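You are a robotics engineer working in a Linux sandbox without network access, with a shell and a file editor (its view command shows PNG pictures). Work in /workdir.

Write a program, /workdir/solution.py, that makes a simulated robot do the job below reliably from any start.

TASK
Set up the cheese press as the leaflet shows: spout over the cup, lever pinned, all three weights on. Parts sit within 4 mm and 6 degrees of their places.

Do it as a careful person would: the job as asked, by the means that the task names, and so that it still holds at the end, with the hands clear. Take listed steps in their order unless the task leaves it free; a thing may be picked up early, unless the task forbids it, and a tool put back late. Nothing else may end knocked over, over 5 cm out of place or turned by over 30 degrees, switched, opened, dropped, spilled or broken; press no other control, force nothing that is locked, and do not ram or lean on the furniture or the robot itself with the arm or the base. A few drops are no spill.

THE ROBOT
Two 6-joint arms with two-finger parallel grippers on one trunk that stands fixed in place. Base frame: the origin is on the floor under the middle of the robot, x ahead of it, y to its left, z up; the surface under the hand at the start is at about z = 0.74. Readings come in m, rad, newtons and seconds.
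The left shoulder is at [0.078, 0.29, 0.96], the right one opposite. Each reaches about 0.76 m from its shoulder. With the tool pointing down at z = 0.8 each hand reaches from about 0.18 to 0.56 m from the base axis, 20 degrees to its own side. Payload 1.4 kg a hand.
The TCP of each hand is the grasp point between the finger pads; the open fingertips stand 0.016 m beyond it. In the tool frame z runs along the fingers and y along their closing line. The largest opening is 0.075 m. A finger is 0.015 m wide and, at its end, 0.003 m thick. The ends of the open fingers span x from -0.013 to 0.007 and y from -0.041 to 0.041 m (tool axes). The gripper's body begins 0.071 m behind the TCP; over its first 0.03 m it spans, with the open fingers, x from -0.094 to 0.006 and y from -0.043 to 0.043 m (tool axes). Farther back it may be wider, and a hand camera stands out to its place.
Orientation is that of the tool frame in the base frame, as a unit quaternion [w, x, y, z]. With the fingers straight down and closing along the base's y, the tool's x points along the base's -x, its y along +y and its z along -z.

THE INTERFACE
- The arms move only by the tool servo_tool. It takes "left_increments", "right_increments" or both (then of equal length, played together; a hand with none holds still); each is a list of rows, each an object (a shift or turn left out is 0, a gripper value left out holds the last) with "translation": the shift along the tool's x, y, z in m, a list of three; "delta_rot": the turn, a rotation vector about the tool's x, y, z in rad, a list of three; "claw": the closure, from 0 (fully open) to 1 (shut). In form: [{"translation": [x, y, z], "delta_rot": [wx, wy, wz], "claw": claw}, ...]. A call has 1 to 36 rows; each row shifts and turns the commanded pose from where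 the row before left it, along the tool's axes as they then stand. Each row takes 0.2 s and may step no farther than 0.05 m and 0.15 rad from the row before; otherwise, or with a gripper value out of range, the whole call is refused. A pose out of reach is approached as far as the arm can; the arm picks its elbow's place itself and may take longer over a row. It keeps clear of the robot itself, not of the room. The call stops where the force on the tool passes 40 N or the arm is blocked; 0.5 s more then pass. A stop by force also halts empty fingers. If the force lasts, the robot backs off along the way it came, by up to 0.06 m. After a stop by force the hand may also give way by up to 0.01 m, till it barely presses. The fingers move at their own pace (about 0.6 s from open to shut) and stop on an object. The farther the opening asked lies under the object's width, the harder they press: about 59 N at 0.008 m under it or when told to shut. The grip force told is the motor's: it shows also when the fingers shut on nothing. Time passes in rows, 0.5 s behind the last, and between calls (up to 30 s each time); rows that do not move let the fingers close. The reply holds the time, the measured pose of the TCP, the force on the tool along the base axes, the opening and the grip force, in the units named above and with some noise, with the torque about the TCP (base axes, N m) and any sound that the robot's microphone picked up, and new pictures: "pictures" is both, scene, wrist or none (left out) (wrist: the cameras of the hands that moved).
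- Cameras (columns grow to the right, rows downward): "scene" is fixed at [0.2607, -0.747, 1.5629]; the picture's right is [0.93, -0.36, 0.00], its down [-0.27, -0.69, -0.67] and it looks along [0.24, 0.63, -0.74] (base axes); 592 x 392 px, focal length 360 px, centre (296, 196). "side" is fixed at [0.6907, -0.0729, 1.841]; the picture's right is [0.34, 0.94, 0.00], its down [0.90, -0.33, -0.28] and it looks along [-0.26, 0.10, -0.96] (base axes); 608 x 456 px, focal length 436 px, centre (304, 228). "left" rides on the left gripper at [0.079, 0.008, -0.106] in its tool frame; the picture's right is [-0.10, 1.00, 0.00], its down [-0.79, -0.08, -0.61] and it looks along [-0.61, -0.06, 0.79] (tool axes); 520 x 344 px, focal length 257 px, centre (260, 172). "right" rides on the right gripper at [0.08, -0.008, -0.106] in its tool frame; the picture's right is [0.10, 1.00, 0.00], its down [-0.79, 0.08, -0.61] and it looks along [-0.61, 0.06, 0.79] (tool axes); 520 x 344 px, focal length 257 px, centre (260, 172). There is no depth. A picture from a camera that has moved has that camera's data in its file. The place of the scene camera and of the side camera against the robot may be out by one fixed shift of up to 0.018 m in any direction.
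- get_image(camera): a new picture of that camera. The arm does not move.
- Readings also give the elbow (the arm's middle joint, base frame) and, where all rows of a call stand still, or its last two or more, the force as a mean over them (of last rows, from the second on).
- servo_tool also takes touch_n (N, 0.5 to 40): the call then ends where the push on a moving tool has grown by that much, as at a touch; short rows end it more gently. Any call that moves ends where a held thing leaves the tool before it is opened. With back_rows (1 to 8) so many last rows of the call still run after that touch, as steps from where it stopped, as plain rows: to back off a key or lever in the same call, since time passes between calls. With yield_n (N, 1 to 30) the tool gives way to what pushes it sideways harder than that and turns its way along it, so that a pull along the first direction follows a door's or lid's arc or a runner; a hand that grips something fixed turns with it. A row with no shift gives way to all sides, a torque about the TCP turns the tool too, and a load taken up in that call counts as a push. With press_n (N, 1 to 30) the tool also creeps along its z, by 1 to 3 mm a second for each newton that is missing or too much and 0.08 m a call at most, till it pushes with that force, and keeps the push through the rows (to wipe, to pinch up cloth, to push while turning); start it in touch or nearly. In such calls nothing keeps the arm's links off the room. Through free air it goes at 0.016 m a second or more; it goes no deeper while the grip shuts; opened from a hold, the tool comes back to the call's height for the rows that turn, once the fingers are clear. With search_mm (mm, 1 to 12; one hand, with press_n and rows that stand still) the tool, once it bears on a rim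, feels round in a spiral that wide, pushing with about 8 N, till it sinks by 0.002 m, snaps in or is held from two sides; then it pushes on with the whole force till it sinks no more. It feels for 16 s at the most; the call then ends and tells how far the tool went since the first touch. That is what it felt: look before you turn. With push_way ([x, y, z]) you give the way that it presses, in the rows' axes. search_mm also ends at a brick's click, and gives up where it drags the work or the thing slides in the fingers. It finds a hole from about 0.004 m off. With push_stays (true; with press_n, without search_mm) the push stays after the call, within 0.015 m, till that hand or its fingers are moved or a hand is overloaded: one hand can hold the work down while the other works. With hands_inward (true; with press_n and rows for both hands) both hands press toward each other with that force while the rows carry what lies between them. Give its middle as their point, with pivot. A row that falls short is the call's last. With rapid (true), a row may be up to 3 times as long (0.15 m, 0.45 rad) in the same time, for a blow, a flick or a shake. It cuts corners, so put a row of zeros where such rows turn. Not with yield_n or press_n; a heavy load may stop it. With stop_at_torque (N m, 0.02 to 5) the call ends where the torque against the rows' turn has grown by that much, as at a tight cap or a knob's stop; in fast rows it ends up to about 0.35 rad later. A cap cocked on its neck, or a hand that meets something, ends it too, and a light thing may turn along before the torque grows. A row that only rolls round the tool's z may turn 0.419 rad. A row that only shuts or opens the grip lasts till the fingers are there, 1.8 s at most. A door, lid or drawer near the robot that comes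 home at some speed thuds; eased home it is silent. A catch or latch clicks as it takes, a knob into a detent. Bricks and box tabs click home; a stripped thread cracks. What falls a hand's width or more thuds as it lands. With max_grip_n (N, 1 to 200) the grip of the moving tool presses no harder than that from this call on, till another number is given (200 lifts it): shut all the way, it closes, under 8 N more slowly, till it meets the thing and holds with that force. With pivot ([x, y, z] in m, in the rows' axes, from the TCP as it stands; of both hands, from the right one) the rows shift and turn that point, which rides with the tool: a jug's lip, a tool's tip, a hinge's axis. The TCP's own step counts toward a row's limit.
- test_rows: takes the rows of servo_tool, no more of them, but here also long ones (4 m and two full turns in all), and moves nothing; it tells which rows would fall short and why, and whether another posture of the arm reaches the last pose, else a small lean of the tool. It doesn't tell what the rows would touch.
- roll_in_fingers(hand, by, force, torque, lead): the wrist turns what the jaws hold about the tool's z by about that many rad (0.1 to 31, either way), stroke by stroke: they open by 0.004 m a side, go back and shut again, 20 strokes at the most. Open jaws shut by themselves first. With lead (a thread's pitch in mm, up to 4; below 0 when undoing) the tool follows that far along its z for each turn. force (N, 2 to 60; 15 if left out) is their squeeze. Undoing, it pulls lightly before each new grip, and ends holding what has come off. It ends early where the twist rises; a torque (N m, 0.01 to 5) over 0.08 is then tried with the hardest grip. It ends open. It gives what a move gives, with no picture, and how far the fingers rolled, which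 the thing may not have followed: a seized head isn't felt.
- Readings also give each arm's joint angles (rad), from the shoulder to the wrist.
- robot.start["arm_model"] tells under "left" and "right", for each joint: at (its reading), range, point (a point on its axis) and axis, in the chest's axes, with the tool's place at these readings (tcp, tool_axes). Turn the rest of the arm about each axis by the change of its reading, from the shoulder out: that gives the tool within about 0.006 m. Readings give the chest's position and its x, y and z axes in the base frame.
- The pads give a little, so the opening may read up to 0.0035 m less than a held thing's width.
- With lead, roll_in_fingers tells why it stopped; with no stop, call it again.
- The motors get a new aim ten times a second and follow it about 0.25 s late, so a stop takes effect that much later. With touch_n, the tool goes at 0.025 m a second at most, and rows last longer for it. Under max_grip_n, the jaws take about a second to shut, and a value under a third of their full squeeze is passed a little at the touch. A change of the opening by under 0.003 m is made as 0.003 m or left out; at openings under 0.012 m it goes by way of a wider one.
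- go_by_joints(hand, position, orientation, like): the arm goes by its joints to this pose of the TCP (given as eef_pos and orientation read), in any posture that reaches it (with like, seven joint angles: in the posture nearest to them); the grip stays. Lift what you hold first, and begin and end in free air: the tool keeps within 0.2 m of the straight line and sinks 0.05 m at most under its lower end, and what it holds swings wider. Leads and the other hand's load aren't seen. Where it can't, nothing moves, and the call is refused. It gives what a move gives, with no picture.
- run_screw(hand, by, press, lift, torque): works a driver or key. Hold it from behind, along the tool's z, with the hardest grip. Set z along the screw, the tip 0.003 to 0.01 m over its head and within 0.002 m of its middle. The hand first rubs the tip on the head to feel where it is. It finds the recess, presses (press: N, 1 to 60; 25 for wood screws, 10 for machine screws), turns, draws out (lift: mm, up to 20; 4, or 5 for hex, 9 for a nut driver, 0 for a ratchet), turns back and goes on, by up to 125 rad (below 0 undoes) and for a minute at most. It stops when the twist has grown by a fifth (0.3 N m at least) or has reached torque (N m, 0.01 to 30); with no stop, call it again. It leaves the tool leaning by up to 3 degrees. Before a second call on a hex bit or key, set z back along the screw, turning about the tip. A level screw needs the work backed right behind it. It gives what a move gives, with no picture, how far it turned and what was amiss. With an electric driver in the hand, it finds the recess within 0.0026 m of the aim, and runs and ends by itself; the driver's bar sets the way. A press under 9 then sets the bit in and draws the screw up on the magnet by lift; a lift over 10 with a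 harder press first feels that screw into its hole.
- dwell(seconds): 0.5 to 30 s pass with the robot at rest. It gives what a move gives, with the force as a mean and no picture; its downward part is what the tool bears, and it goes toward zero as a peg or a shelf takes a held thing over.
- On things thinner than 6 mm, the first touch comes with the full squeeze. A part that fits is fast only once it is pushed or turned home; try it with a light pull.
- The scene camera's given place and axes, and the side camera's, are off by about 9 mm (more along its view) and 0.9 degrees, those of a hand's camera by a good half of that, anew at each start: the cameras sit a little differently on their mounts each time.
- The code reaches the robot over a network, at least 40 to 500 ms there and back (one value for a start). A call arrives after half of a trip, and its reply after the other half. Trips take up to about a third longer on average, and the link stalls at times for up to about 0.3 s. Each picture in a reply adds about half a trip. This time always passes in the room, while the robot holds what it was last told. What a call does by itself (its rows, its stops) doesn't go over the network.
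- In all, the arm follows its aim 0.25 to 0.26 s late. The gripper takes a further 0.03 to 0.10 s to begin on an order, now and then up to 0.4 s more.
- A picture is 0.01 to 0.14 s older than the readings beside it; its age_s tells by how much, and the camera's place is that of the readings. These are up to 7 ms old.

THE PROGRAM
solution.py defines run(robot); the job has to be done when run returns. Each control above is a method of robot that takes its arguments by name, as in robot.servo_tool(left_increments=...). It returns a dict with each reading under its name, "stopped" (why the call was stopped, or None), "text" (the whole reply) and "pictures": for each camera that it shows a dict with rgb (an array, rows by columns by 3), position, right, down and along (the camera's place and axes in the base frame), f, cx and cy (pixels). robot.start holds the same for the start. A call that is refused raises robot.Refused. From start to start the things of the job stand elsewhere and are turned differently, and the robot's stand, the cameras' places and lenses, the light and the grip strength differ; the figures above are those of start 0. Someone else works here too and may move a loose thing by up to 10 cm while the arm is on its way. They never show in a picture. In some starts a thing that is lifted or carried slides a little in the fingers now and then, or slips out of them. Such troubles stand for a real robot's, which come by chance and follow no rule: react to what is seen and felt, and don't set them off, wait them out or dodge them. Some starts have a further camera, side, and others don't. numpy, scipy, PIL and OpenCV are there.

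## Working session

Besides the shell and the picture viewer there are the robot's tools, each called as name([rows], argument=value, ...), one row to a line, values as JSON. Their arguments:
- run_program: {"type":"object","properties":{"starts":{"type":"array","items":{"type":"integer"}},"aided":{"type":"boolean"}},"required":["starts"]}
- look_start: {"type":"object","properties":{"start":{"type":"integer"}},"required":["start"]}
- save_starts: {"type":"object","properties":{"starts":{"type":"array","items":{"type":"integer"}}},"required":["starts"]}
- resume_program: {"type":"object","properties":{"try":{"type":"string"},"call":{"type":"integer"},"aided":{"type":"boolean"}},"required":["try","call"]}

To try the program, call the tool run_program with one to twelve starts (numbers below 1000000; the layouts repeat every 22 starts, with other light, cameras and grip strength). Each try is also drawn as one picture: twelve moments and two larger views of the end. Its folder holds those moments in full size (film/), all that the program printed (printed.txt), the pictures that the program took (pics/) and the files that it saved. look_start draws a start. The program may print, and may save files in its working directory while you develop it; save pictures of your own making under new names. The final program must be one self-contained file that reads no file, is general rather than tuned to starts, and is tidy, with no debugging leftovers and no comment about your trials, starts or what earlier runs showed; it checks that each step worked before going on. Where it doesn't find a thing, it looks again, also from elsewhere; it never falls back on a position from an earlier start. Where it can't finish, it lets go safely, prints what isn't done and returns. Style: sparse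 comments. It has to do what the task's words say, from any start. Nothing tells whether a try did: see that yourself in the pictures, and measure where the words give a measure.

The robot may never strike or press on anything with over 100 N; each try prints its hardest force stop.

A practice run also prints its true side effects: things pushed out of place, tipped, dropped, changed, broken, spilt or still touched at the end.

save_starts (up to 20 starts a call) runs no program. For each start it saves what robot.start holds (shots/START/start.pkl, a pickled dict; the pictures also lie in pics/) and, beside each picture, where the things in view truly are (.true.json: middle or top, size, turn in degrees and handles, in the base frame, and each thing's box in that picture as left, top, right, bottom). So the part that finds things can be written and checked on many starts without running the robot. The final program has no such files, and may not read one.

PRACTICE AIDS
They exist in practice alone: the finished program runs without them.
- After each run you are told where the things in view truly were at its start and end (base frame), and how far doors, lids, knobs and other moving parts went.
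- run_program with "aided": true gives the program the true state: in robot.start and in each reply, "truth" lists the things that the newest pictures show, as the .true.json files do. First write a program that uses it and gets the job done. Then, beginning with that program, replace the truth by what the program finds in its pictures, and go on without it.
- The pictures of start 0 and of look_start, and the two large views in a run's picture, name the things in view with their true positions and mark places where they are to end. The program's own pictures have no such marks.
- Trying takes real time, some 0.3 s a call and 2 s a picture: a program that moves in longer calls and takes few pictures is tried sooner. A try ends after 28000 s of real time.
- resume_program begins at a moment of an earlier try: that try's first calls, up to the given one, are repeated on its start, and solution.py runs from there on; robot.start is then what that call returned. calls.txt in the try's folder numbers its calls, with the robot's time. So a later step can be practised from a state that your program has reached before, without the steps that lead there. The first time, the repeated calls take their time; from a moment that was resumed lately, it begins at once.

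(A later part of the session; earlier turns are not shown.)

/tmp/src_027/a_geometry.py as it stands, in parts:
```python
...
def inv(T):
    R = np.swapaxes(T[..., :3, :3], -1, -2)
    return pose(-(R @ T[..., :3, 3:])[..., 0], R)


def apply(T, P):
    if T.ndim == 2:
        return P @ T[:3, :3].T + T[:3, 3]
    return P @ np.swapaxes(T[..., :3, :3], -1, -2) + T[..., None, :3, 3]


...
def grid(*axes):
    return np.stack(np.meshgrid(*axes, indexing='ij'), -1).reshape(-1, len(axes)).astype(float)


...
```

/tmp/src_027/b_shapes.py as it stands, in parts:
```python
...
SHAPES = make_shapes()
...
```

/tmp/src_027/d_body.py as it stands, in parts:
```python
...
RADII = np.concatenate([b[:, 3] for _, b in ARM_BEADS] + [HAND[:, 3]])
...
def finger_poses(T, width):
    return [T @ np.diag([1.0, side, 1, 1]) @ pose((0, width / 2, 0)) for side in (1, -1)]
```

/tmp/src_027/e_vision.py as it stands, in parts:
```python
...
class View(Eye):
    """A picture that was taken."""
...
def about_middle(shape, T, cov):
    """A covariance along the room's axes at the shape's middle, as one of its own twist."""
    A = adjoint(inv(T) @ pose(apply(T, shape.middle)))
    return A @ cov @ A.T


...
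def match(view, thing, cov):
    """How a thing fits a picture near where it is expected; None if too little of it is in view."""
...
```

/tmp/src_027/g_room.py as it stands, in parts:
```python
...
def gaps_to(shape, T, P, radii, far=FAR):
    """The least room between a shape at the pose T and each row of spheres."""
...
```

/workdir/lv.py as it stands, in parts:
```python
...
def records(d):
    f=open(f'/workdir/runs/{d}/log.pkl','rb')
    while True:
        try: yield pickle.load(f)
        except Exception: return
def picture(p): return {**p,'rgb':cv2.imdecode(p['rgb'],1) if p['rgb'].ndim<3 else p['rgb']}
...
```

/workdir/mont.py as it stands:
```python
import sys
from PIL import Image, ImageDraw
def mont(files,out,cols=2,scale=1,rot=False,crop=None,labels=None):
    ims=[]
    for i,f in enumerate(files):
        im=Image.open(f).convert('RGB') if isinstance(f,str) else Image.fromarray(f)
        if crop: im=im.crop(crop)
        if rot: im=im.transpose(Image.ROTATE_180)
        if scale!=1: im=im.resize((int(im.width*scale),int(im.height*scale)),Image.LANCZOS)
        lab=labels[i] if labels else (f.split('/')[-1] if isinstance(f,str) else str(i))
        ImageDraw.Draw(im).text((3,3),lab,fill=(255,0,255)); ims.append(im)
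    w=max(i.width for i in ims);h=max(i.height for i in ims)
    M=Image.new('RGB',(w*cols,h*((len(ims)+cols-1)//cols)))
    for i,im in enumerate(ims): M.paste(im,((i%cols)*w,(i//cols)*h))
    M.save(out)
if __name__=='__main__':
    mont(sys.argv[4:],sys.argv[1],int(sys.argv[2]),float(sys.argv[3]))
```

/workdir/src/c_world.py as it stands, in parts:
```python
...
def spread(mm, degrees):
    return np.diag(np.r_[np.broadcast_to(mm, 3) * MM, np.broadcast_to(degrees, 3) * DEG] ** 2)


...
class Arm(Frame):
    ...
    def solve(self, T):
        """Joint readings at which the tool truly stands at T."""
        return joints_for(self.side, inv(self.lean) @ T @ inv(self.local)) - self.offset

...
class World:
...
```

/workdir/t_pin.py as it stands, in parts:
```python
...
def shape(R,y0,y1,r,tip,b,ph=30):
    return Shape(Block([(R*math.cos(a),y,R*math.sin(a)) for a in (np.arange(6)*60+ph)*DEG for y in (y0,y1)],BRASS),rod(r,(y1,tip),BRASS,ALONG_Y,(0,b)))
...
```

View /workdir/v/lv.png

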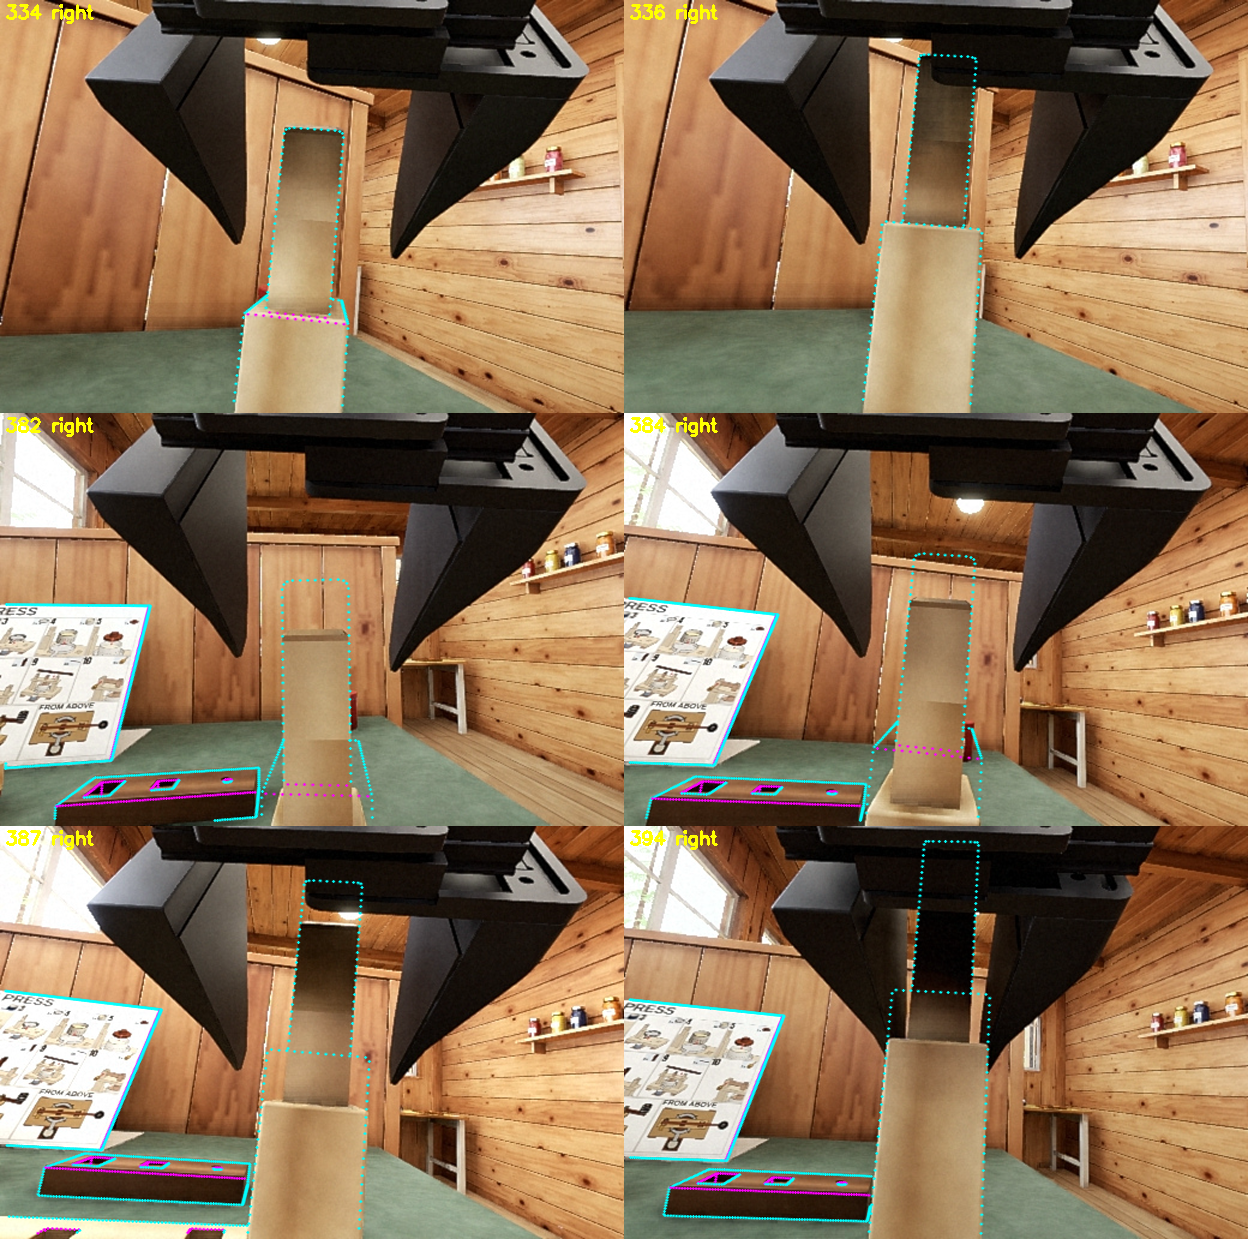

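```bash
cd /workdir && sed -n 322,392p src/j_job.py; cat src/b_shapes.py
```

```text
        if giver:
            self.let_go(giver, giver.berth, T)

    def hold(self, arm, thing, berth):
        """Takes in that the thing is now centred between this hand's fingers."""
        thing.attach(arm)
        thing.local = thing.local @ berth.grip @ inv(berth.held)
        thing.loosen(spread((1, 2.5, 1), (2.5, 2, 2.5)), arm.tool)
        A = adjoint(berth.held)
        slack_y = 1.5 if berth.width < 6 * MM else 0.4
        cov = A @ spread((8, slack_y, 8), (3 * slack_y, 20, 3 * slack_y)) @ A.T
        self.world.assume(thing, arm, arm.tool @ inv(berth.held), cov)
        arm.held, arm.gripped, arm.berth, thing.fitted = thing, arm.width, berth, False

    def let_go(self, arm, berth, T):
        """Opens the fingers and draws them back from a thing at the pose T."""
        for _ in range(2):
            with suppress(Trouble):
                self.grip(arm, berth.opening, max_grip_n=200)
            if arm.width > berth.opening - 4 * MM:
                break
        self.glide(arm, pose(T[:3, :3] @ berth.way * STANDOFF) @ arm.tool)

    def watch_load(self, arm, *others, free=True):
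        """Tells whether the held thing is seen; if it hangs free, it may have slipped far."""
        thing = arm.held
        if arm.emptied:
            raise Trouble('it has slipped out')
        seen = thing in self.look(arm, thing, self.world.base, *others)
        return free and thing.share < GOOD_SHARE and regain(self.views[-1], thing) or seen

    def check_load(self, arm):
        """Makes sure how the held thing sits; if need be, the other hand comes to look."""
        thing, other = arm.held, self.world.other(arm)
        self.watch_load(arm)
        if thing.share < GOOD_SHARE and self.face(other, [thing]):
            self.look(other, thing)
            if thing.share < GOOD_SHARE:
                regain(self.views[-1], thing)
            self.park(other)

    def spot(self, arm, thing, step, T):
        """Brings the free hand's camera to where it best sees the part meet its support."""
        world, worker = self.world, thing.holder
        support, marks = world.things[step.support], apply(T, step.marks)
        lateral, centre = np.eye(3) - 0.7 * np.outer(*[support.pose[:3, :3] @ step.way] * 2), marks.mean(0)
        shifts = np.concatenate([lateral @ np.c_[np.eye(3), -skew(mark - centre)] for mark in marks])

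        def information(eye):
            doubt = 0
            for each, turn in ((thing, 15), (support, 0.3)):
                sight = eye.sight(each.shape, each.pose, eye.screens(each), 200)
                A = sight.rates(np.zeros(6))[2] @ adjoint(inv(each.pose) @ pose(centre))
                weight = 0.05 * sight.weight * np.exp(-(cdist(apply(each.pose, sight.rows[:, 0]), marks).min(1) / 0.055) ** 2)
                doubt = doubt + np.linalg.inv(A.T @ (A * weight[:, None]) + np.linalg.inv(spread(10, turn)))
            return np.linalg.inv(doubt)

        own = information(Eye(world, worker, worker.tool, worker.width)) + np.linalg.inv(spread(2, 2))
        seats = np.array([self.seat(step, gap) for gap in (0, step.depth / 2)])
        path = worker.solve(seats @ inv(self.seat(step)) @ T @ inv(thing.local))
        path = path[slack(path) > 0]
        beads = body_beads(worker.frames(path), WIDEST).reshape(-1, 3)
        return self.view_from(
            arm, viewpoints(arm, marks, 0.15, 0.34),
            lambda eye, _: 1 / np.trace(shifts @ np.linalg.solve(own + information(eye), shifts.T)),
            (beads, np.tile(GIRTH, len(path))) if len(path) else None)

    def set_free(self, arm, berth, parent=None):
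        thing, arm.held = arm.held, None
        T = arm.tool @ inv(berth.grip)
        with suppress(Trouble):

# ------------------------------------------------------------ shapes, in mm

GREEN, PALE, RED, BRASS, BLACK, WHITE, BLUE, DARK, HIDDEN, STEEL = range(10)
STEP = 2.5 * MM
ALONG_Y = rot(0, -HALF)


def stations(a, b):
    n = max(2, int(norm(b - a) / STEP))
    return a + np.outer((np.arange(n) + 0.5) / n, b - a)


def edge_rows(P, *vectors):
    """Edge samples: point, tangent and the normals of the two faces that meet there."""
    return np.stack(np.broadcast_arrays(P, *vectors), 1)


class Solid:
    cuts = ()

    def minus(self, *cuts):
        self.cuts = cuts
        for cut in cuts:
            self.rows = np.r_[self.rows, cut.rows]
            cut.open_to(self.corners)
        return self

    def distance(self, P):
        return np.maximum.reduce([self.depth(P)] + [-cut.depth(P) for cut in self.cuts])

    def outline(self, eye):
        return []


class Block(Solid):
    """The convex hull of some corners."""

    def __init__(self, corners, tint=None):
        self.corners, self.tint = np.asarray(corners, float) * MM, tint
        planes = ConvexHull(self.corners).equations
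        planes = planes[np.unique(planes.round(6) + 0.0, axis=0, return_index=True)[1]]
        self.normals, self.offsets = planes[:, :3], planes[:, 3]
        on, rows = np.abs(self.corners @ self.normals.T + self.offsets) < 1e-6, []
        for a, b in itertools.combinations(range(len(planes)), 2):
            ends = self.corners[on[:, a] & on[:, b]]
            if len(ends) > 1:
                rows.append(edge_rows(stations(ends[0], ends[-1]), unit(ends[-1] - ends[0]), *self.normals[[a, b]]))
        self.rows = np.concatenate(rows)

    def open_to(self, corners):
        self.offsets = self.offsets - ((corners @ self.normals.T + self.offsets).max(0) < 1e-6)

    def depth(self, P):
        return (self.normals @ P.T + self.offsets[:, None]).max(0)

    def span(self, P, D, grow):
        rate = self.normals @ D.T
        rate[np.abs(rate) < 1e-9] = 1e-9
        t = (grow - self.offsets[:, None] - self.normals @ P.T) / rate
        return np.where(rate < 0, t, -9).max(0), np.where(rate > 0, t, 9).min(0)


class Round(Solid):
    """A convex solid of revolution with the profile [(radius, height), ...]."""

    def __init__(self, profile, tint=None, at=EYE):
        self.profile, self.tint, self.at, self.back = np.array(profile, float) * MM, tint, at, inv(at)
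        run = unit(np.diff(self.profile, axis=0))
        self.normals = np.r_[[[0, -1]], np.c_[run[:, 1], -run[:, 0]], [[0, 1]]]
        self.offsets = -(self.normals * np.r_[self.profile[:1], self.profile]).sum(1)
        widest, rows = self.profile[:, 0].max(), []
        self.corners = apply(at, grid((-widest, widest), (-widest, widest), self.profile[[0, -1], 1]))
        for (r, z), below, above in zip(self.profile, self.normals, self.normals[1:]):
            out = rot(2, np.linspace(0, 2 * math.pi, max(14, int(6.3 * r / STEP)), endpoint=False))[:, :3, 0]
            rows.append(edge_rows(r * out + z * UP, np.cross(UP, out),
                                  below[0] * out + below[1] * UP, above[0] * out + above[1] * UP))
        self.rows = self.placed(np.concatenate(rows))

    def placed(self, rows):
        rows = rows @ self.at[:3, :3].T
        rows[:, 0] += self.at[:3, 3]
        return rows

    def open_to(self, corners):
        z = apply(self.back, corners)[:, 2]
        self.offsets[0] -= z.min() > self.offsets[0] - 1e-6
        self.offsets[-1] -= z.max() < 1e-6 - self.offsets[-1]

    def depth(self, P):
        Q = apply(self.back, P)
        return (self.normals @ [np.hypot(Q[:, 0], Q[:, 1]), Q[:, 2]] + self.offsets[:, None]).max(0)

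    def span(self, P, D, grow):
        Q, D = apply(self.back, P), D @ self.at[:3, :3]
        radius = self.profile[:, 0].min() + grow
        a = (D[:, :2] ** 2).sum(1) + 1e-12
        b = (Q[:, :2] * D[:, :2]).sum(1)
        square = b * b - a * ((Q[:, :2] ** 2).sum(1) - radius ** 2)
        root = np.sqrt(np.maximum(square, 0))
        rise = np.where(np.abs(D[:, 2]) < 1e-9, 1e-9, D[:, 2])
        u, v = (self.offsets[0] - grow - Q[:, 2]) / rise, (grow - self.offsets[-1] - Q[:, 2]) / rise
        return (np.where(square > 0, np.maximum((-b - root) / a, np.minimum(u, v)), 9),
                np.minimum((root - b) / a, np.maximum(u, v)))

    def outline(self, eye):
        e = apply(self.back, eye)
        for (r0, z0), (r1, z1), (nr, nz) in zip(self.profile, self.profile[1:], self.normals[1:]):
            cos = (nr * r0 + nz * (z0 - e[2])) / (nr * math.hypot(e[0], e[1]) + 1e-9)
            if abs(cos) < 1 and z1 - z0 > 2.5 * MM:
                for angle in math.atan2(e[1], e[0]) + np.array([-1, 1]) * math.acos(cos):
                    out = np.array([math.cos(angle), math.sin(angle), 0])
                    a, b, n = r0 * out + z0 * UP, r1 * out + z1 * UP, nr * out + nz * UP
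                    yield self.placed(edge_rows(stations(a, b), unit(b - a), n, n))


def extent(v):
    return (-v, v) if np.isscalar(v) else v


def box(x, y, z, tint=None, bevel=0.0):
    x, y, z = extent(x), extent(y), extent(z)
    if not bevel:
        return Block(grid(x, y, z), tint)
    top = grid((x[0] + bevel, x[1] - bevel), (y[0] + bevel, y[1] - bevel), z[1:])
    return Block(np.r_[grid(x, y, (z[0], z[1] - bevel)), top], tint)


def rod(radius, z, tint=None, at=EYE, bevel=(0, 0)):
    (z0, z1), (b0, b1) = extent(z), bevel
    sides = [(radius, z0 + b0), (radius, z1 - b1)]
    return Round([(radius - b0, z0)] * bool(b0) + sides + [(radius - b1, z1)] * bool(b1), tint, at)


def scatter(P, n):
    """Picks points so that each is as far as can be from those before it."""
    order, gaps = [0], norm(P - P[0], axis=1)
    for _ in range(n - 1):
        order.append(gaps.argmax())
        gaps = np.minimum(gaps, norm(P - P[order[-1]], axis=1))
    return P[order]


class Shape:
    """A union of solids, with its edges and with points in and around it."""

    def __init__(self, *solids):
        self.solids = solids
        corners = np.concatenate([s.corners for s in solids])
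        self.low, self.high = corners.min(0), corners.max(0)
        self.middle, self.radius = (self.low + self.high) / 2, norm(self.high - self.low) / 2
        self.upright = pose(-self.low[2] * UP)
        self.find_edges()
        P = np.random.default_rng(0).uniform(self.low - 8 * MM, self.high + 8 * MM, (30000, 3))
        d = self.distance(P)
        self.centre = P[d < 0].mean(0)
        self.skin = scatter(P[(d < -0.3 * MM) & (d > -3 * MM)][:1500], 300)
        self.tints = np.array([s.tint for s in solids])[np.argmin([s.distance(self.skin) for s in solids], 0)]
        self.halo = scatter(P[(d > 4.5 * MM) & (d < 8 * MM)][:1500], 150)
        P = np.r_[self.edges[self.convex, 0], self.skin]
        self.probes = P[np.unique(np.round(P / max(5 * MM, self.radius / 14)), axis=0, return_index=True)[1]]

    def distance(self, P):
        return np.minimum.reduce([s.distance(P) for s in self.solids])

    def find_edges(self):
        E = np.concatenate([s.rows for s in self.solids])
        E = E[np.sort(np.unique(np.round(E[:, 0] / 2e-4 + 0.123), axis=0, return_index=True)[1])]
        signs = grid((-1, 1), (-1, 1))
        around = E[:, :1] + 5e-5 * signs @ np.linalg.pinv(E[:, 2:]).transpose(0, 2, 1)
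        inside = (self.distance(around.reshape(-1, 3)) < 0).reshape(-1, 4)
        convex, concave = inside.sum(1) == 1, inside.sum(1) == 3
        E[:, 2:] *= np.where(convex[:, None], -signs[inside.argmax(1)], signs[inside.argmin(1)])[:, :, None]
        self.edges, self.convex = E[convex | concave], convex[convex | concave]
        self.sharp = (self.edges[:, 2] * self.edges[:, 3]).sum(1) < 0.5

    def hides(self, P, eye, grow=-0.2 * MM):
        """Whether the shape stands between each point and the eye."""
        length = norm(eye - P, axis=1)
        D = (eye - P) / length[:, None]
        hidden = np.zeros(len(P), bool)
        for solid in self.solids:
            enter, leave = solid.span(P, D, grow)
            enter, leave = np.maximum(enter, 1.0 * MM), np.minimum(leave, length)
            hit = leave > enter
            for cut in solid.cuts if hit.any() else ():
                a, b = cut.span(P, D, 0.2 * MM)
                hit &= (a > enter) | (b < leave)
            hidden |= hit
        return hidden

    def features(self, eye):
        """Edge samples that face the eye: rows, how much each counts, and which are on the outline."""
        facing = (self.edges[:, 2:] * unit(eye - self.edges[:, :1])).sum(2)
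        rim = self.convex & (facing[:, 0] * facing[:, 1] < 0)
        use = rim | self.sharp & (facing.min(1) > 0.12)
        weight = np.where(rim, 1.0, np.where(self.convex, 0.6, 0.25))
        rows = np.concatenate([self.edges[use]] + [r for s in self.solids for r in s.outline(eye)])
        more = len(rows) - use.sum()
        return rows, np.r_[weight[use], np.ones(more)], np.r_[rim[use], np.ones(more, bool)]


def fork(x, floor, top, tint, hole=None):
    prongs = [box((x - 11, x + 11), y, (floor, top), tint, bevel=2) for y in ((-17, -7.5), (7.5, 17))]
    return [p.minus(rod(4.4, y, at=shift(x, 0, hole) @ ALONG_Y)) if hole else p
            for p, y in zip(prongs, ((-17, -7.5), (7.5, 17)))]


def studs(offset, radius, z, tint):
    return [rod(radius, z, tint, shift(x, y), (0, 1.5)) for x, y in grid((-offset, offset), (-offset, offset))]


def make_shapes():
    hexagon = [(10.6 * math.sin(a), y, 10.6 * math.cos(a)) for a in np.arange(6) * 60 * DEG for y in (-33, -9)]
    return {
        'base': Shape(
            box(135, 80, (18, 47.6), PALE).minus(box((78.25, 101.75), 17.7, (24, 47.6))),
            box((-107, -73), 23, (47.6, 139.7), PALE), box((-101, -79), 17, (139.7, 166), PALE),
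            *fork(-90, 166, 208, PALE, hole=187), *studs(46.2, 4, (47.6, 54.6), BRASS),
            box((-129.5, -94.5), 85, (0, 18), RED), box((94.5, 129.5), 85, (0, 18), RED),
            box(36, (-148, -70), (0, 5.5), RED),
            rod(31.5, (5.5, 9.7), BRASS, shift(0, -113)).minus(rod(27.3, (5.5, 9.7), at=shift(0, -113)))),
        'cup': Shape(Round([(25, 0), (27, 33.7)], BLUE).minus(Round([(23.3, 5), (25, 33.7)]))),
        'pan': Shape(
            rod(60.3, (0, 19.1), STEEL).minus(rod(58, (2.9, 19.1))),
            box(10, (-100.3, -59), (2, 11), STEEL).minus(box(8.5, (-100.3, -59), (3.5, 11))),
            *studs(34.2, 3, (2.9, 9), STEEL)),
        'mold': Shape(rod(44.3, (0, 58.8), WHITE).minus(rod(41.3, (37.3, 58.8)))),
        'follower': Shape(rod(38.1, (0, 11.8), RED), rod(15.9, (11.8, 33.2), RED)),
        'post': Shape(box(11, 17, (0, 23), PALE), box(17, 23, (23, 114.5), PALE),
                      box(11, 17, (114.5, 146.4), PALE), *fork(0, 146.4, 182, PALE)),
        'bar': Shape(box(118, 26, (0, 18), PALE).minus(
            box(10.7, 10.7, (0, 18)), box((-101.8, -78.2), 17.9, (0, 18)), box((78.2, 101.8), 17.9, (0, 18)))),
        'plunger': Shape(box(10, 10, (0, 44), RED), box(11, 17, (44, 53.7), RED), *fork(0, 53.7, 80, RED)),
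        'lever': Shape(box(163, 7, (0, 20), RED).minus(
            rod(4.4, 7, at=shift(-146, 0, 10) @ ALONG_Y), rod(4.5, (0, 20), at=shift(145)))),
        'pin': Shape(Block(hexagon, BRASS), rod(3.9, (-9, 33), BRASS, ALONG_Y, (0, 1.5))),
        'spindle': Shape(rod(3.8, (0, 19), BRASS), rod(20, (19, 22), BRASS), rod(4.3, (22, 80), BRASS, bevel=(0, 1.5))),
        'weight': Shape(rod(26, (0, 15), BLACK, bevel=(1, 1)).minus(rod(6, (0, 15)))),
        'rack': Shape(box(96, 33, (0, 25), DARK).minus(
            box((-80, -55), 18, (2, 25)), box((-17, 6), 11.5, (2, 25)), rod(4.5, (2, 25), at=shift(62)))),
        'leaflet': Shape(Block([(x, y + t, z) for x in (-210, 210) for y, z in ((0, 0), (151, 264)) for t in (0, 4)], WHITE)),
    }


SHAPES = make_shapes()
SPOUT = Shape(SHAPES['pan'].solids[1])
SHAPES['pin'].upright = shift(z=9)
SHAPES['leaflet'].halo = np.random.default_rng(0).uniform((-0.22, -0.03, 0.001), (0.22, -0.004, 0.002), (300, 3))
```

```bash
cd /workdir && cat dev/hooks.py; cat S.py; ls runs/*/log.pkl | wc -l; ls runs/*/log.pkl | tr '\n' ' '; du -sh runs; df -h /workdir | tail -1
```

```text
import re, resource, pickle as _pickle, time as _time, traceback as _tb, os as _os
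cv2.setNumThreads(1)
np.set_printoptions(precision=1, suppress=True, linewidth=200)
RESUME = UPTO = None
LIMIT, PATCH = 1500, ''
_NAME = {'cheese press base': 'base', 'guide post': 'post', 'cross bar': 'bar', 'plunger': 'plunger', 'press lever': 'lever', 'pivot pin': 'pin', 'weight spindle': 'spindle', 'iron weight': 'weight', 'follower': 'follower', 'whey cup': 'cup', 'curd mold': 'mold', 'drip pan': 'pan'}
_tap = None


def say(*a):
    if _tap and a[0] is not None: print('%4d %6.1f' % (_tap.n, _tap.clock), *a, file=_tap.text, flush=True)


class Tap:
    def __init__(s, robot):
        global _tap
        s.robot, s.start, s.Refused, s.n, s.clock, s.last = robot, robot.start, robot.Refused, 0, 0, robot.start
        s.f, s.text, _tap = open('log.pkl', 'wb'), open('log.txt', 'w'), s
        s.keep('start', {}, robot.start)

    def keep(s, *rec):
        _pickle.dump((s.n, *rec), s.f); s.f.flush()

    def __getattr__(s, name):
        def call(**k):
            if s.clock > LIMIT: raise SystemExit
            r = getattr(s.robot, name)(**k)
            s.n += 1; s.clock = r.get('clock', s.clock); s.last = {**s.last, **r}
            s.keep(name, k, {**r, 'pictures': {c: {**p, 'rgb': cv2.imencode('.jpg', p['rgb'], [1, 97, cv2.IMWRITE_JPEG_SAMPLING_FACTOR, cv2.IMWRITE_JPEG_SAMPLING_FACTOR_444])[1]} for c, p in r.get('pictures', {}).items()}})
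            extra = {x: v for x, v in r.items() if v and not x.startswith(('left_', 'right_', 'chest')) and x not in ('clock', 'text', 'pictures', 'truth') and 'allow a turn' not in x and not x.startswith('stop') or x == 'stopped' and v}
            if extra: say('   !!', name, extra)
            return r
        return call


def _wrap(owner, name, before=None, after=None):
    f = owner[name] if isinstance(owner, dict) else getattr(owner, name)
    def g(*a, **k):
        if before: say(before(*a, **k))
        t0 = _time.process_time()
        r = f(*a, **k)
        if after: say(after(r, *a, **k), '[%.1fs]' % (_time.process_time() - t0) if _time.process_time() - t0 > 1.5 else '')
        return r
    owner.__setitem__(name, g) if isinstance(owner, dict) else setattr(owner, name, g)


def _err(t):
    c = [np.array(x['centre']) for x in _tap.last.get('truth') or [] if _NAME.get(x['name']) == t.kind]
    if not c: return ''
    e = min((t.middle - x for x in c), key=norm) * 1e3
    return '(%.1f %.1f %.1f)' % tuple(e) if norm(e) > 1.5 or t.holder else ''


def _looked(seen, job, arm, *wanted, **k):
    w = job.world
    _tap.keep('look', arm.name, dict(cam=arm.camera.pose, tools=[a.tool for a in w.arms], beads=[body_beads(a.links, a.width) for a in w.arms], things={t.name: t.pose for t in w.known()}))
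    return '    look %s ' % arm.name[0] + ' '.join('%s%s%.0f%s' % (t.name[:3], ':' if t in seen else '?', 100 * (getattr(t, 'share', 0) or 0), _err(t)) for t in w.things.values() if t in seen or t in wanted)


def _glid(r, job, arm, T, *a, **k):
    f = _tap.last[arm.name + '_contact_force']
    return '      glide %s off %s lead %s F %s' % (arm.name[0], apart(T, arm.tool) * 1e3, arm.lead[:3] * 1e3, np.array(f))


def _at(arm, T): return '%s (%.3f %.3f %.3f) pitch %.0f' % (arm.name, *T[:3, 3], math.acos(-T[2, 2]) / DEG)


_g = globals()
_wrap(Pilot, 'look', after=_looked)
_wrap(Pilot, 'glide', after=_glid)
_wrap(Pilot, 'travel', after=lambda r, j, arm, *a: '    travel ' + _at(arm, arm.tool))
_wrap(Pilot, 'grip', after=lambda r, j, arm, o, **k: '    grip %s %.1f -> %.1f mm %.0f N' % (arm.name, o * 1e3, arm.width * 1e3, _tap.last[arm.name + '_finger_force']))
_wrap(Pilot, 'mislay', lambda j, t: '  MISLAID ' + t.name)
_wrap(Pilot, 'seek', lambda j, t, *a, **k: '  SEEK ' + t.name)
_wrap(_g, 'regain', after=lambda r, v, t: '  REGAIN %s %s' % (t.name, r))
_wrap(Job, 'inspect', lambda j: 'STEP inspect')
_wrap(Pilot, 'calibrate', after=lambda r, j, a: '  calibrated %s dq %s t %s base %s' % (a.name, a.errors[:6] / DEG, a.errors[11:14] * 1e3, _err(j.world.base)))
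_wrap(_g, 'find', after=lambda r, v, t, *a, **k: '  find %s %s %s tilt %.0f %s %.2f' % (t.name, r, t.middle * 1e3, math.acos(min(1, t.pose[2, 2])) / DEG, _err(t) if r else '', getattr(t, 'share', 0) or 0))
_wrap(_g, 'plan', after=lambda m, t, *a, **k: '  plan %s: %s cost %.1f %s' % (t.name, m.kind, m.cost, _at(m.arm, t.pose @ m.first.grip)) if m else '  plan None')
_wrap(Job, 'recover', lambda j, t, e: '  TROUBLE %s: %s' % (t.name, e))
_wrap(Job, 'misfit', after=lambda r, j, t, s: '  misfit %s %.1f mm %.1f %.1f deg' % (t.name, r[0] * 1e3, r[1] / DEG, r[2] / DEG) if r[0] < .03 else None)
_wrap(Job, 'look_over', lambda j, t, *a: '  LOOK_OVER ' + t[0].name)
_wrap(PinFit, 'thread', lambda f: '  THREAD', lambda r, f: '  threaded %s %s' % (r, _fitlog(f)))
def _fitlog(f): return 'gap %.1f off %s F %s' % (f.gap * 1e3, apart(f.target(f.gap), f.arm.tool) * 1e3, np.array(_tap.last[f.arm.name + '_contact_force']))
_wrap(Pilot, 'shove', after=lambda r, j, m, *a: '      shove F %s' % [np.array(_tap.last[x.name + '_contact_force']) for x in m[0]] if len(next(iter(m[-1].values()))) > 1 and next(iter(m[-1].values()))[1].any() else None)
_wrap(Fit, 'press', after=lambda r, f, *a: '      press %s %s' % (a, _fitlog(f)))
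for _n in ('slide', 'tip_in', 'enter'): _wrap(Fit, _n, after=lambda r, f, *a, _n=_n: '    %s %s %s' % (_n, r, _fitlog(f)))
_wrap(Fit, 'run', lambda f: '  FIT %s %s' % (f.thing.name, f.arm.name))
_wrap(Fit, 'withdraw', lambda f: '  WITHDRAW %s gap %.1f' % (f.thing.name, f.gap * 1e3))
for _n in ('take', 'put_down', 'hand_over'): _wrap(Job, _n, lambda j, a, t, *x, _n=_n: '  %s %s %s' % (_n.upper(), t.name, a.name))


class _P(_pickle.Pickler):
    def persistent_id(s, o):
        if isinstance(o, type) and _g.get(o.__name__) is o and o.__module__ == Job.__module__: return 'c' + o.__name__
        if isinstance(o, Shape): return 's' + next(k for k, v in SHAPES.items() if v is o)
        if isinstance(o, (Tap, View)): return 'r'


class _U(_pickle.Unpickler):
    def persistent_load(s, i): return _g[i[1:]] if i[0] == 'c' else SHAPES[i[1:]] if i[0] == 's' else None


_mount = Job.mount


def _mount_saved(job, step, *a, **k):
    if UPTO and not a and STEPS.index(step) >= UPTO: raise SystemExit
    with open('ck_%d_%.2f.pkl' % (_tap.n, _tap.clock), 'wb') as f: _P(f).dump((_tap.n, job))
    say('STEP', step.name + '(aside)' * bool(a))
    r = _mount(job, step, *a, **k)
    say('DONE' if r else 'FAILED', step.name)
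    return r


Job.mount, _run, _clear, _Job = _mount_saved, run, Job.clear_the_way, Job


def run(robot):
    tap = Tap(robot)
    try:
        if robot.start['clock'] > 0:
            import glob
            found = [p for p in glob.glob('/workdir/runs/*_start%s/ck_*_*.pkl' % re.search(r'start(\d+)', _os.getcwd()).group(1)) if abs(float(p[:-4].split('_')[-1]) - robot.start['clock']) < 0.9]
            tap.n, job = min((_U(open(p, 'rb')).load() for p in ([RESUME] if RESUME else found)), key=lambda c: sum(norm(a.q - np.delete(robot.start[a.name + '_joint angles'], 2)) for a in c[1].world.arms))
            say('resume', robot.start['clock'], [norm(a.q - np.delete(robot.start[a.name + '_joint angles'], 2)) for a in job.world.arms])
            tap.clock = robot.start['clock']; exec(PATCH)
            job.robot, job.views = tap, []
            for a in job.world.arms: a.__dict__.setdefault('drag', np.zeros(6)); a.__dict__.setdefault('barred', [])
            Job.survey, Job.__new__, Job.__init__ = (lambda j: None), (lambda c, r: job), (lambda j, r: None)
            type(job).clear_the_way = _clear if not job.world.things['cup'].fitted else lambda j: None
            _run(tap)
        else:
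            _run(tap)
    except SystemExit:
        pass
    except Exception:
        say(_tb.format_exc()); print(_tb.format_exc()[-600:])
    say('END cpu %.0f mem %d' % (_time.process_time(), resource.getrusage(0).ru_maxrss / 1e3))
Thing.awkward = False
Thing.votes = 0
_wrap(Job, 'check_load', after=lambda r, j, a: '  CHECKED %.2f' % a.held.share if a.held.share < .6 or j.views[-1].arm is not a else None)
def _fs(view, pan, _f=follow_spout):
    T = pan.local; _f(view, pan)
    if pan.local is not T: say('  SPOUT turned %.0f' % (twist_of(inv(T) @ pan.local)[5] / DEG))
follow_spout = _fs
Thing.origin = None
_wrap(Job, 'look_in_place', lambda j, t, s: '  IN_PLACE? ' + t.name, lambda r, j, t, s: '  IN_PLACE %s %s %.2f' % (t.name, t.known, t.share or 0))
Arm.leeway = .042
import sys,types,glob
for _f in sorted(glob.glob('/workdir/src/*.py')): exec(compile(open(_f).read(),_f,'exec'))
np.set_printoptions(precision=2,suppress=True,linewidth=170)
112
runs/003_start0/log.pkl runs/004_start0/log.pkl runs/005_start0/log.pkl runs/005_start14/log.pkl runs/005_start5/log.pkl runs/006_start0/log.pkl runs/006_start13/log.pkl runs/006_start16/log.pkl runs/006_start18/log.pkl runs/006_start2/log.pkl runs/006_start4/log.pkl runs/006_start8/log.pkl runs/006_start9/log.pkl runs/007_start0/log.pkl runs/007_start4/log.pkl runs/008_start0/log.pkl runs/008_start1/log.pkl runs/008_start9/log.pkl runs/009_start0/log.pkl runs/009_start1/log.pkl runs/009_start3/log.pkl runs/009_start5/log.pkl runs/010_start0/log.pkl runs/011_start0/log.pkl runs/012_start0/log.pkl runs/013_start0/log.pkl runs/014_start0/log.pkl runs/015_start0/log.pkl runs/016_start111/log.pkl runs/016_start112/log.pkl runs/016_start114/log.pkl runs/016_start116/log.pkl runs/016_start118/log.pkl runs/016_start119/log.pkl runs/016_start125/log.pkl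 runs/016_start126/log.pkl runs/016_start128/log.pkl runs/016_start130/log.pkl runs/017_start113/log.pkl runs/017_start115/log.pkl runs/017_start117/log.pkl runs/017_start120/log.pkl runs/017_start121/log.pkl runs/017_start122/log.pkl runs/017_start124/log.pkl runs/017_start127/log.pkl runs/017_start129/log.pkl runs/017_start131/log.pkl runs/018_start132/log.pkl runs/018_start133/log.pkl runs/018_start134/log.pkl runs/018_start136/log.pkl runs/018_start138/log.pkl runs/018_start139/log.pkl runs/018_start140/log.pkl runs/018_start141/log.pkl runs/018_start148/log.pkl runs/018_start150/log.pkl runs/019_start135/log.pkl runs/019_start137/log.pkl runs/019_start142/log.pkl runs/019_start143/log.pkl runs/019_start144/log.pkl runs/019_start145/log.pkl runs/019_start147/log.pkl runs/019_start152/log.pkl runs/019_start163/log.pkl runs/019_start170/log.pkl runs/020_start176/log.pkl runs/020_start177/log.pkl runs/020_start178/log.pkl runs/020_start179/log.pkl runs/020_start180/log.pkl runs/020_start181/log.pkl runs/020_start182/log.pkl runs/020_start183/log.pkl runs/020_start184/log.pkl runs/020_start185/log.pkl runs/021_start180/log.pkl runs/022_start186/log.pkl runs/022_start187/log.pkl runs/022_start188/log.pkl runs/022_start189/log.pkl runs/022_start190/log.pkl runs/022_start191/log.pkl runs/022_start192/log.pkl runs/022_start193/log.pkl runs/022_start194/log.pkl runs/022_start195/log.pkl runs/023_start209/log.pkl runs/023_start210/log.pkl runs/023_start211/log.pkl runs/023_start212/log.pkl runs/023_start213/log.pkl runs/023_start214/log.pkl runs/023_start215/log.pkl runs/023_start216/log.pkl runs/023_start217/log.pkl runs/023_start218/log.pkl runs/024_start219/log.pkl runs/024_start220/log.pkl runs/024_start221/log.pkl runs/024_start222/log.pkl runs/024_start223/log.pkl runs/024_start224/log.pkl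 runs/024_start225/log.pkl runs/024_start226/log.pkl runs/024_start227/log.pkl runs/024_start228/log.pkl runs/026_start222/log.pkl runs/026_start224/log.pkl runs/028_start233/log.pkl 7.1G	runs
/dev/vda        252G  9.2G   72G  12% /
```

```bash
cd /workdir && cat > t_axial.py <<'E'
from lv import *
import sys
LONG=('post','bar','lever','plunger','spindle','pin')
def held_views(d):
    width={};start=None;w=None
    for r in records(d):
        if r[1]=='start':
            start=r[3] if r[3].get('pictures') and len(r[3]['pictures'])>2 else next(records('009_start0'))[3]
            w=World(start)
        if r[1]=='servo_tool': width={n:r[3][n+'_width'] for n in ('left','right')}; force={n:r[3][n+'_finger_force'] for n in ('left','right')}
        if r[1]=='get_image': raw=r[3]['pictures'][r[2]['camera']]
        if r[1]=='look' and width:
            st=r[3]; k=int(r[2]=='right'); held=[]
            for n,T in st['things'].items():
                if n in LONG:
                    for j,side in enumerate(('left','right')):
                        if force[side]>8 and gaps_to(SHAPES[n],T,apply(st['tools'][j],grid((-.008,.002),(width[side]/2,),(-.008,0,.01))),0).min()<.004: held.append((n,j))
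            if not held: continue
            p=picture(raw); a=w.arms[k]; a.lens=p['f'],np.array([p['cx'],p['cy']])-.5,a.lens[2]
            v=View(w,a,p); v.pose=st['cam']; v.beads=st['beads'][1-k][-len(RADII):]; v.fingers=finger_poses(st['tools'][k],width[r[2]]); v.call=r[0]
            v.green=lambda v=v: np.zeros(v.rgb.shape[:2],np.uint8)
            for t in w.things.values(): t.known=False
            for n,T in st['things'].items(): w.things[n].local=T; w.things[n].known=True
            for n,j in dict(held).items(): yield v,w.things[n],j==k
if __name__=='__main__':
  for d in sys.argv[1:]:
    count=0
    for v,t,own in held_views(d):
        count+=1
        axis=np.eye(3)[np.argmax(t.shape.high-t.shape.low)]
        cov=about_middle(t.shape,t.pose,spread(.4,.2))
        best=match(v,t,cov)
        if not best: continue
        slip=np.zeros((6,6)); slip[:3,:3]=np.outer(axis,axis)*.012**2
        other=match(v,t,cov+slip)
        if not other: continue
        z=np.linalg.solve(np.linalg.inv(cov+slip)+other.information,other.gradient)
        s=z[:3]@axis*1e3
        if abs(s)>2.5 and other.share>best.share+.02: print(d,v.call,t.name,'own' if own else 'spot','s %.1f share %.2f -> %.2f gain %.2f'%(s,best.share,other.share,other.share-best.share),flush=True)
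    print('#',d,count,flush=True)
E
export OMP_NUM_THREADS=1 OPENBLAS_NUM_THREADS=1; time python t_axial.py 028_start233
```

```text
028_start233 345 post own s -24.6 share 0.64 -> 0.80 gain 0.15
028_start233 352 post own s -22.4 share 0.63 -> 0.85 gain 0.22
028_start233 366 post own s -18.7 share 0.67 -> 0.82 gain 0.15
028_start233 373 post own s -18.8 share 0.63 -> 0.81 gain 0.18
028_start233 400 post own s -17.5 share 0.71 -> 0.83 gain 0.12
# 028_start233 76
real	0m9.090s
user	0m8.814s
sys	0m0.272s
```

```bash
cd /workdir && export OMP_NUM_THREADS=1 OPENBLAS_NUM_THREADS=1; A=$(ls -d runs/01[6-9]* runs/02[0-6]* | while read d; do [ -f $d/log.pkl ] && basename $d; done); (python t_axial.py $(echo "$A" | awk 'NR%2') > /tmp/ax1.txt 2>&1 &) ; timeout 560 python t_axial.py $(echo "$A" | awk 'NR%2==0') > /tmp/ax2.txt 2>&1; sleep 5; cat /tmp/ax1.txt /tmp/ax2.txt | grep -v '^#' | sort; grep -c '^#' /tmp/ax1.txt /tmp/ax2.txt; cat /tmp/ax?.txt | awk '/^#/{s+=$3}END{print s}'
```

```text
                  ~~~~~~~~~^^^^^^^^^^^^^^^^^^^^^^^^^^^^^^^^^^^
                  ~~~~~~~~~^^^^^^^^^^^^^^^^^^^^^^^^^^^^^^^^^^^
                  ~~~~~~~~~~~^^^^^^^^^^^^^^^^^^^^^^^^^^^^^^^^^^^^^^
                  ~~~~~~~~~~~^^^^^^^^^^^^^^^^^^^^^^^^^^^^^^^^^^^^^^
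               ~~~~~~~~~~^^^^^^^^^^^^^^^^^^^^^^^^^^^^^^^^^^^^^^^^^^^^^^
               ~~~~~~~~~~^^^^^^^^^^^^^^^^^^^^^^^^^^^^^^^^^^^^^^^^^^^^^^
            ^^^^^^^^^^^^^^^^^^^^^^^^^^^^^^^^^^^^^^^^^^^^^^^^^^^^^^^^^^^^^^^^
            ^^^^^^^^^^^^^^^^^^^^^^^^^^^^^^^^^^^^^^^^^^^^^^^^^^^^^^^^^^^^^^^^
    best=match(v,t,cov)
    best=match(v,t,cov)
    index = index[eye.shows(apply(T, rows[index, 0]), screens)]
    index = index[eye.shows(apply(T, rows[index, 0]), screens)]
    return ((off * off).sum(1) - 2 * t * along + t * t * length < radii ** 2).any(1)
    return ((off * off).sum(1) - 2 * t * along + t * t * length < radii ** 2).any(1)
    return Sight(self, shape, T, screens + [(shape, T, -0.2 * MM)], most)
    return Sight(self, shape, T, screens + [(shape, T, -0.2 * MM)], most)
    return index[~self.grazes(P[index], self.beads, RADII + 2 * MM)]
    return index[~self.grazes(P[index], self.beads, RADII + 2 * MM)]
    sight, z = view.sight(thing.shape, thing.pose, view.screens(thing)), np.zeros(6)
    sight, z = view.sight(thing.shape, thing.pose, view.screens(thing)), np.zeros(6)
  File "/workdir/src/e_vision.py", line 239, in match
  File "/workdir/src/e_vision.py", line 239, in match
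  File "/workdir/src/e_vision.py", line 36, in shows
  File "/workdir/src/e_vision.py", line 36, in shows
  File "/workdir/src/e_vision.py", line 43, in grazes
  File "/workdir/src/e_vision.py", line 43, in grazes
  File "/workdir/src/e_vision.py", line 50, in sight
  File "/workdir/src/e_vision.py", line 50, in sight
  File "/workdir/src/e_vision.py", line 62, in __init__
  File "/workdir/src/e_vision.py", line 62, in __init__
  File "/workdir/t_axial.py", line 32, in <module>
  File "/workdir/t_axial.py", line 32, in <module>
Traceback (most recent call last):
Traceback (most recent call last):
ValueError: operands could not be broadcast together with shapes (125,133) (142,) 
ValueError: operands could not be broadcast together with shapes (139,133) (142,) 
/tmp/ax1.txt:0
/tmp/ax2.txt:1
0
```

```bash
cd /workdir && sed -i "s/v.beads=st\['beads'\]\[1-k\]\[-len(RADII):\];/v.beads=np.resize(st['beads'][1-k][::-1],(len(RADII),3))[::-1];/" t_axial.py && export OMP_NUM_THREADS=1 OPENBLAS_NUM_THREADS=1; A=$(ls -d runs/01[6-9]* runs/02[0-6]* | while read d; do [ -f $d/log.pkl ] && basename $d; done); (python t_axial.py $(echo "$A" | awk 'NR%2') > /tmp/ax1.txt 2>&1 &) ; timeout 560 python t_axial.py $(echo "$A" | awk 'NR%2==0') > /tmp/ax2.txt 2>&1; sleep 5; cat /tmp/ax1.txt /tmp/ax2.txt | grep -v '^#' | sort; grep -c '^#' /tmp/ax1.txt /tmp/ax2.txt; cat /tmp/ax?.txt | awk '/^#/{s+=$3}END{print s}'
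```

```text
016_start111 626 lever own s 7.2 share 0.80 -> 0.95 gain 0.15
018_start132 265 lever own s 12.0 share 0.74 -> 0.82 gain 0.08
018_start140 297 pin own s 3.3 share 0.89 -> 0.92 gain 0.03
018_start140 301 pin own s 2.9 share 0.90 -> 0.92 gain 0.02
019_start137 751 pin spot s 3.1 share 0.25 -> 0.41 gain 0.16
019_start145 97 lever spot s 2.7 share 0.64 -> 0.66 gain 0.02
020_start176 245 lever own s 16.0 share 0.78 -> 0.87 gain 0.09
020_start176 247 lever own s 15.5 share 0.68 -> 0.78 gain 0.10
020_start176 250 lever own s 7.5 share 0.65 -> 0.69 gain 0.05
020_start177 285 lever own s -3.2 share 0.86 -> 0.90 gain 0.04
020_start177 296 lever own s -3.5 share 0.82 -> 0.87 gain 0.05
020_start180 162 post own s -10.8 share 0.43 -> 0.52 gain 0.09
020_start180 164 post own s -7.9 share 0.23 -> 0.29 gain 0.06
020_start180 171 post own s -8.4 share 0.23 -> 0.28 gain 0.05
020_start180 178 post own s -8.2 share 0.17 -> 0.30 gain 0.13
020_start180 185 post own s -14.3 share 0.24 -> 0.27 gain 0.03
022_start195 362 lever own s 17.7 share 0.61 -> 0.70 gain 0.09
022_start195 368 lever own s 9.1 share 0.65 -> 0.70 gain 0.05
023_start211 334 bar own s -4.5 share 0.76 -> 0.85 gain 0.09
023_start211 338 bar own s -4.2 share 0.77 -> 0.84 gain 0.07
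024_start224 306 plunger spot s -10.6 share 0.07 -> 0.38 gain 0.31
026_start222 587 spindle own s -11.9 share 0.46 -> 0.54 gain 0.08
/tmp/ax1.txt:42
/tmp/ax2.txt:41
4486
```

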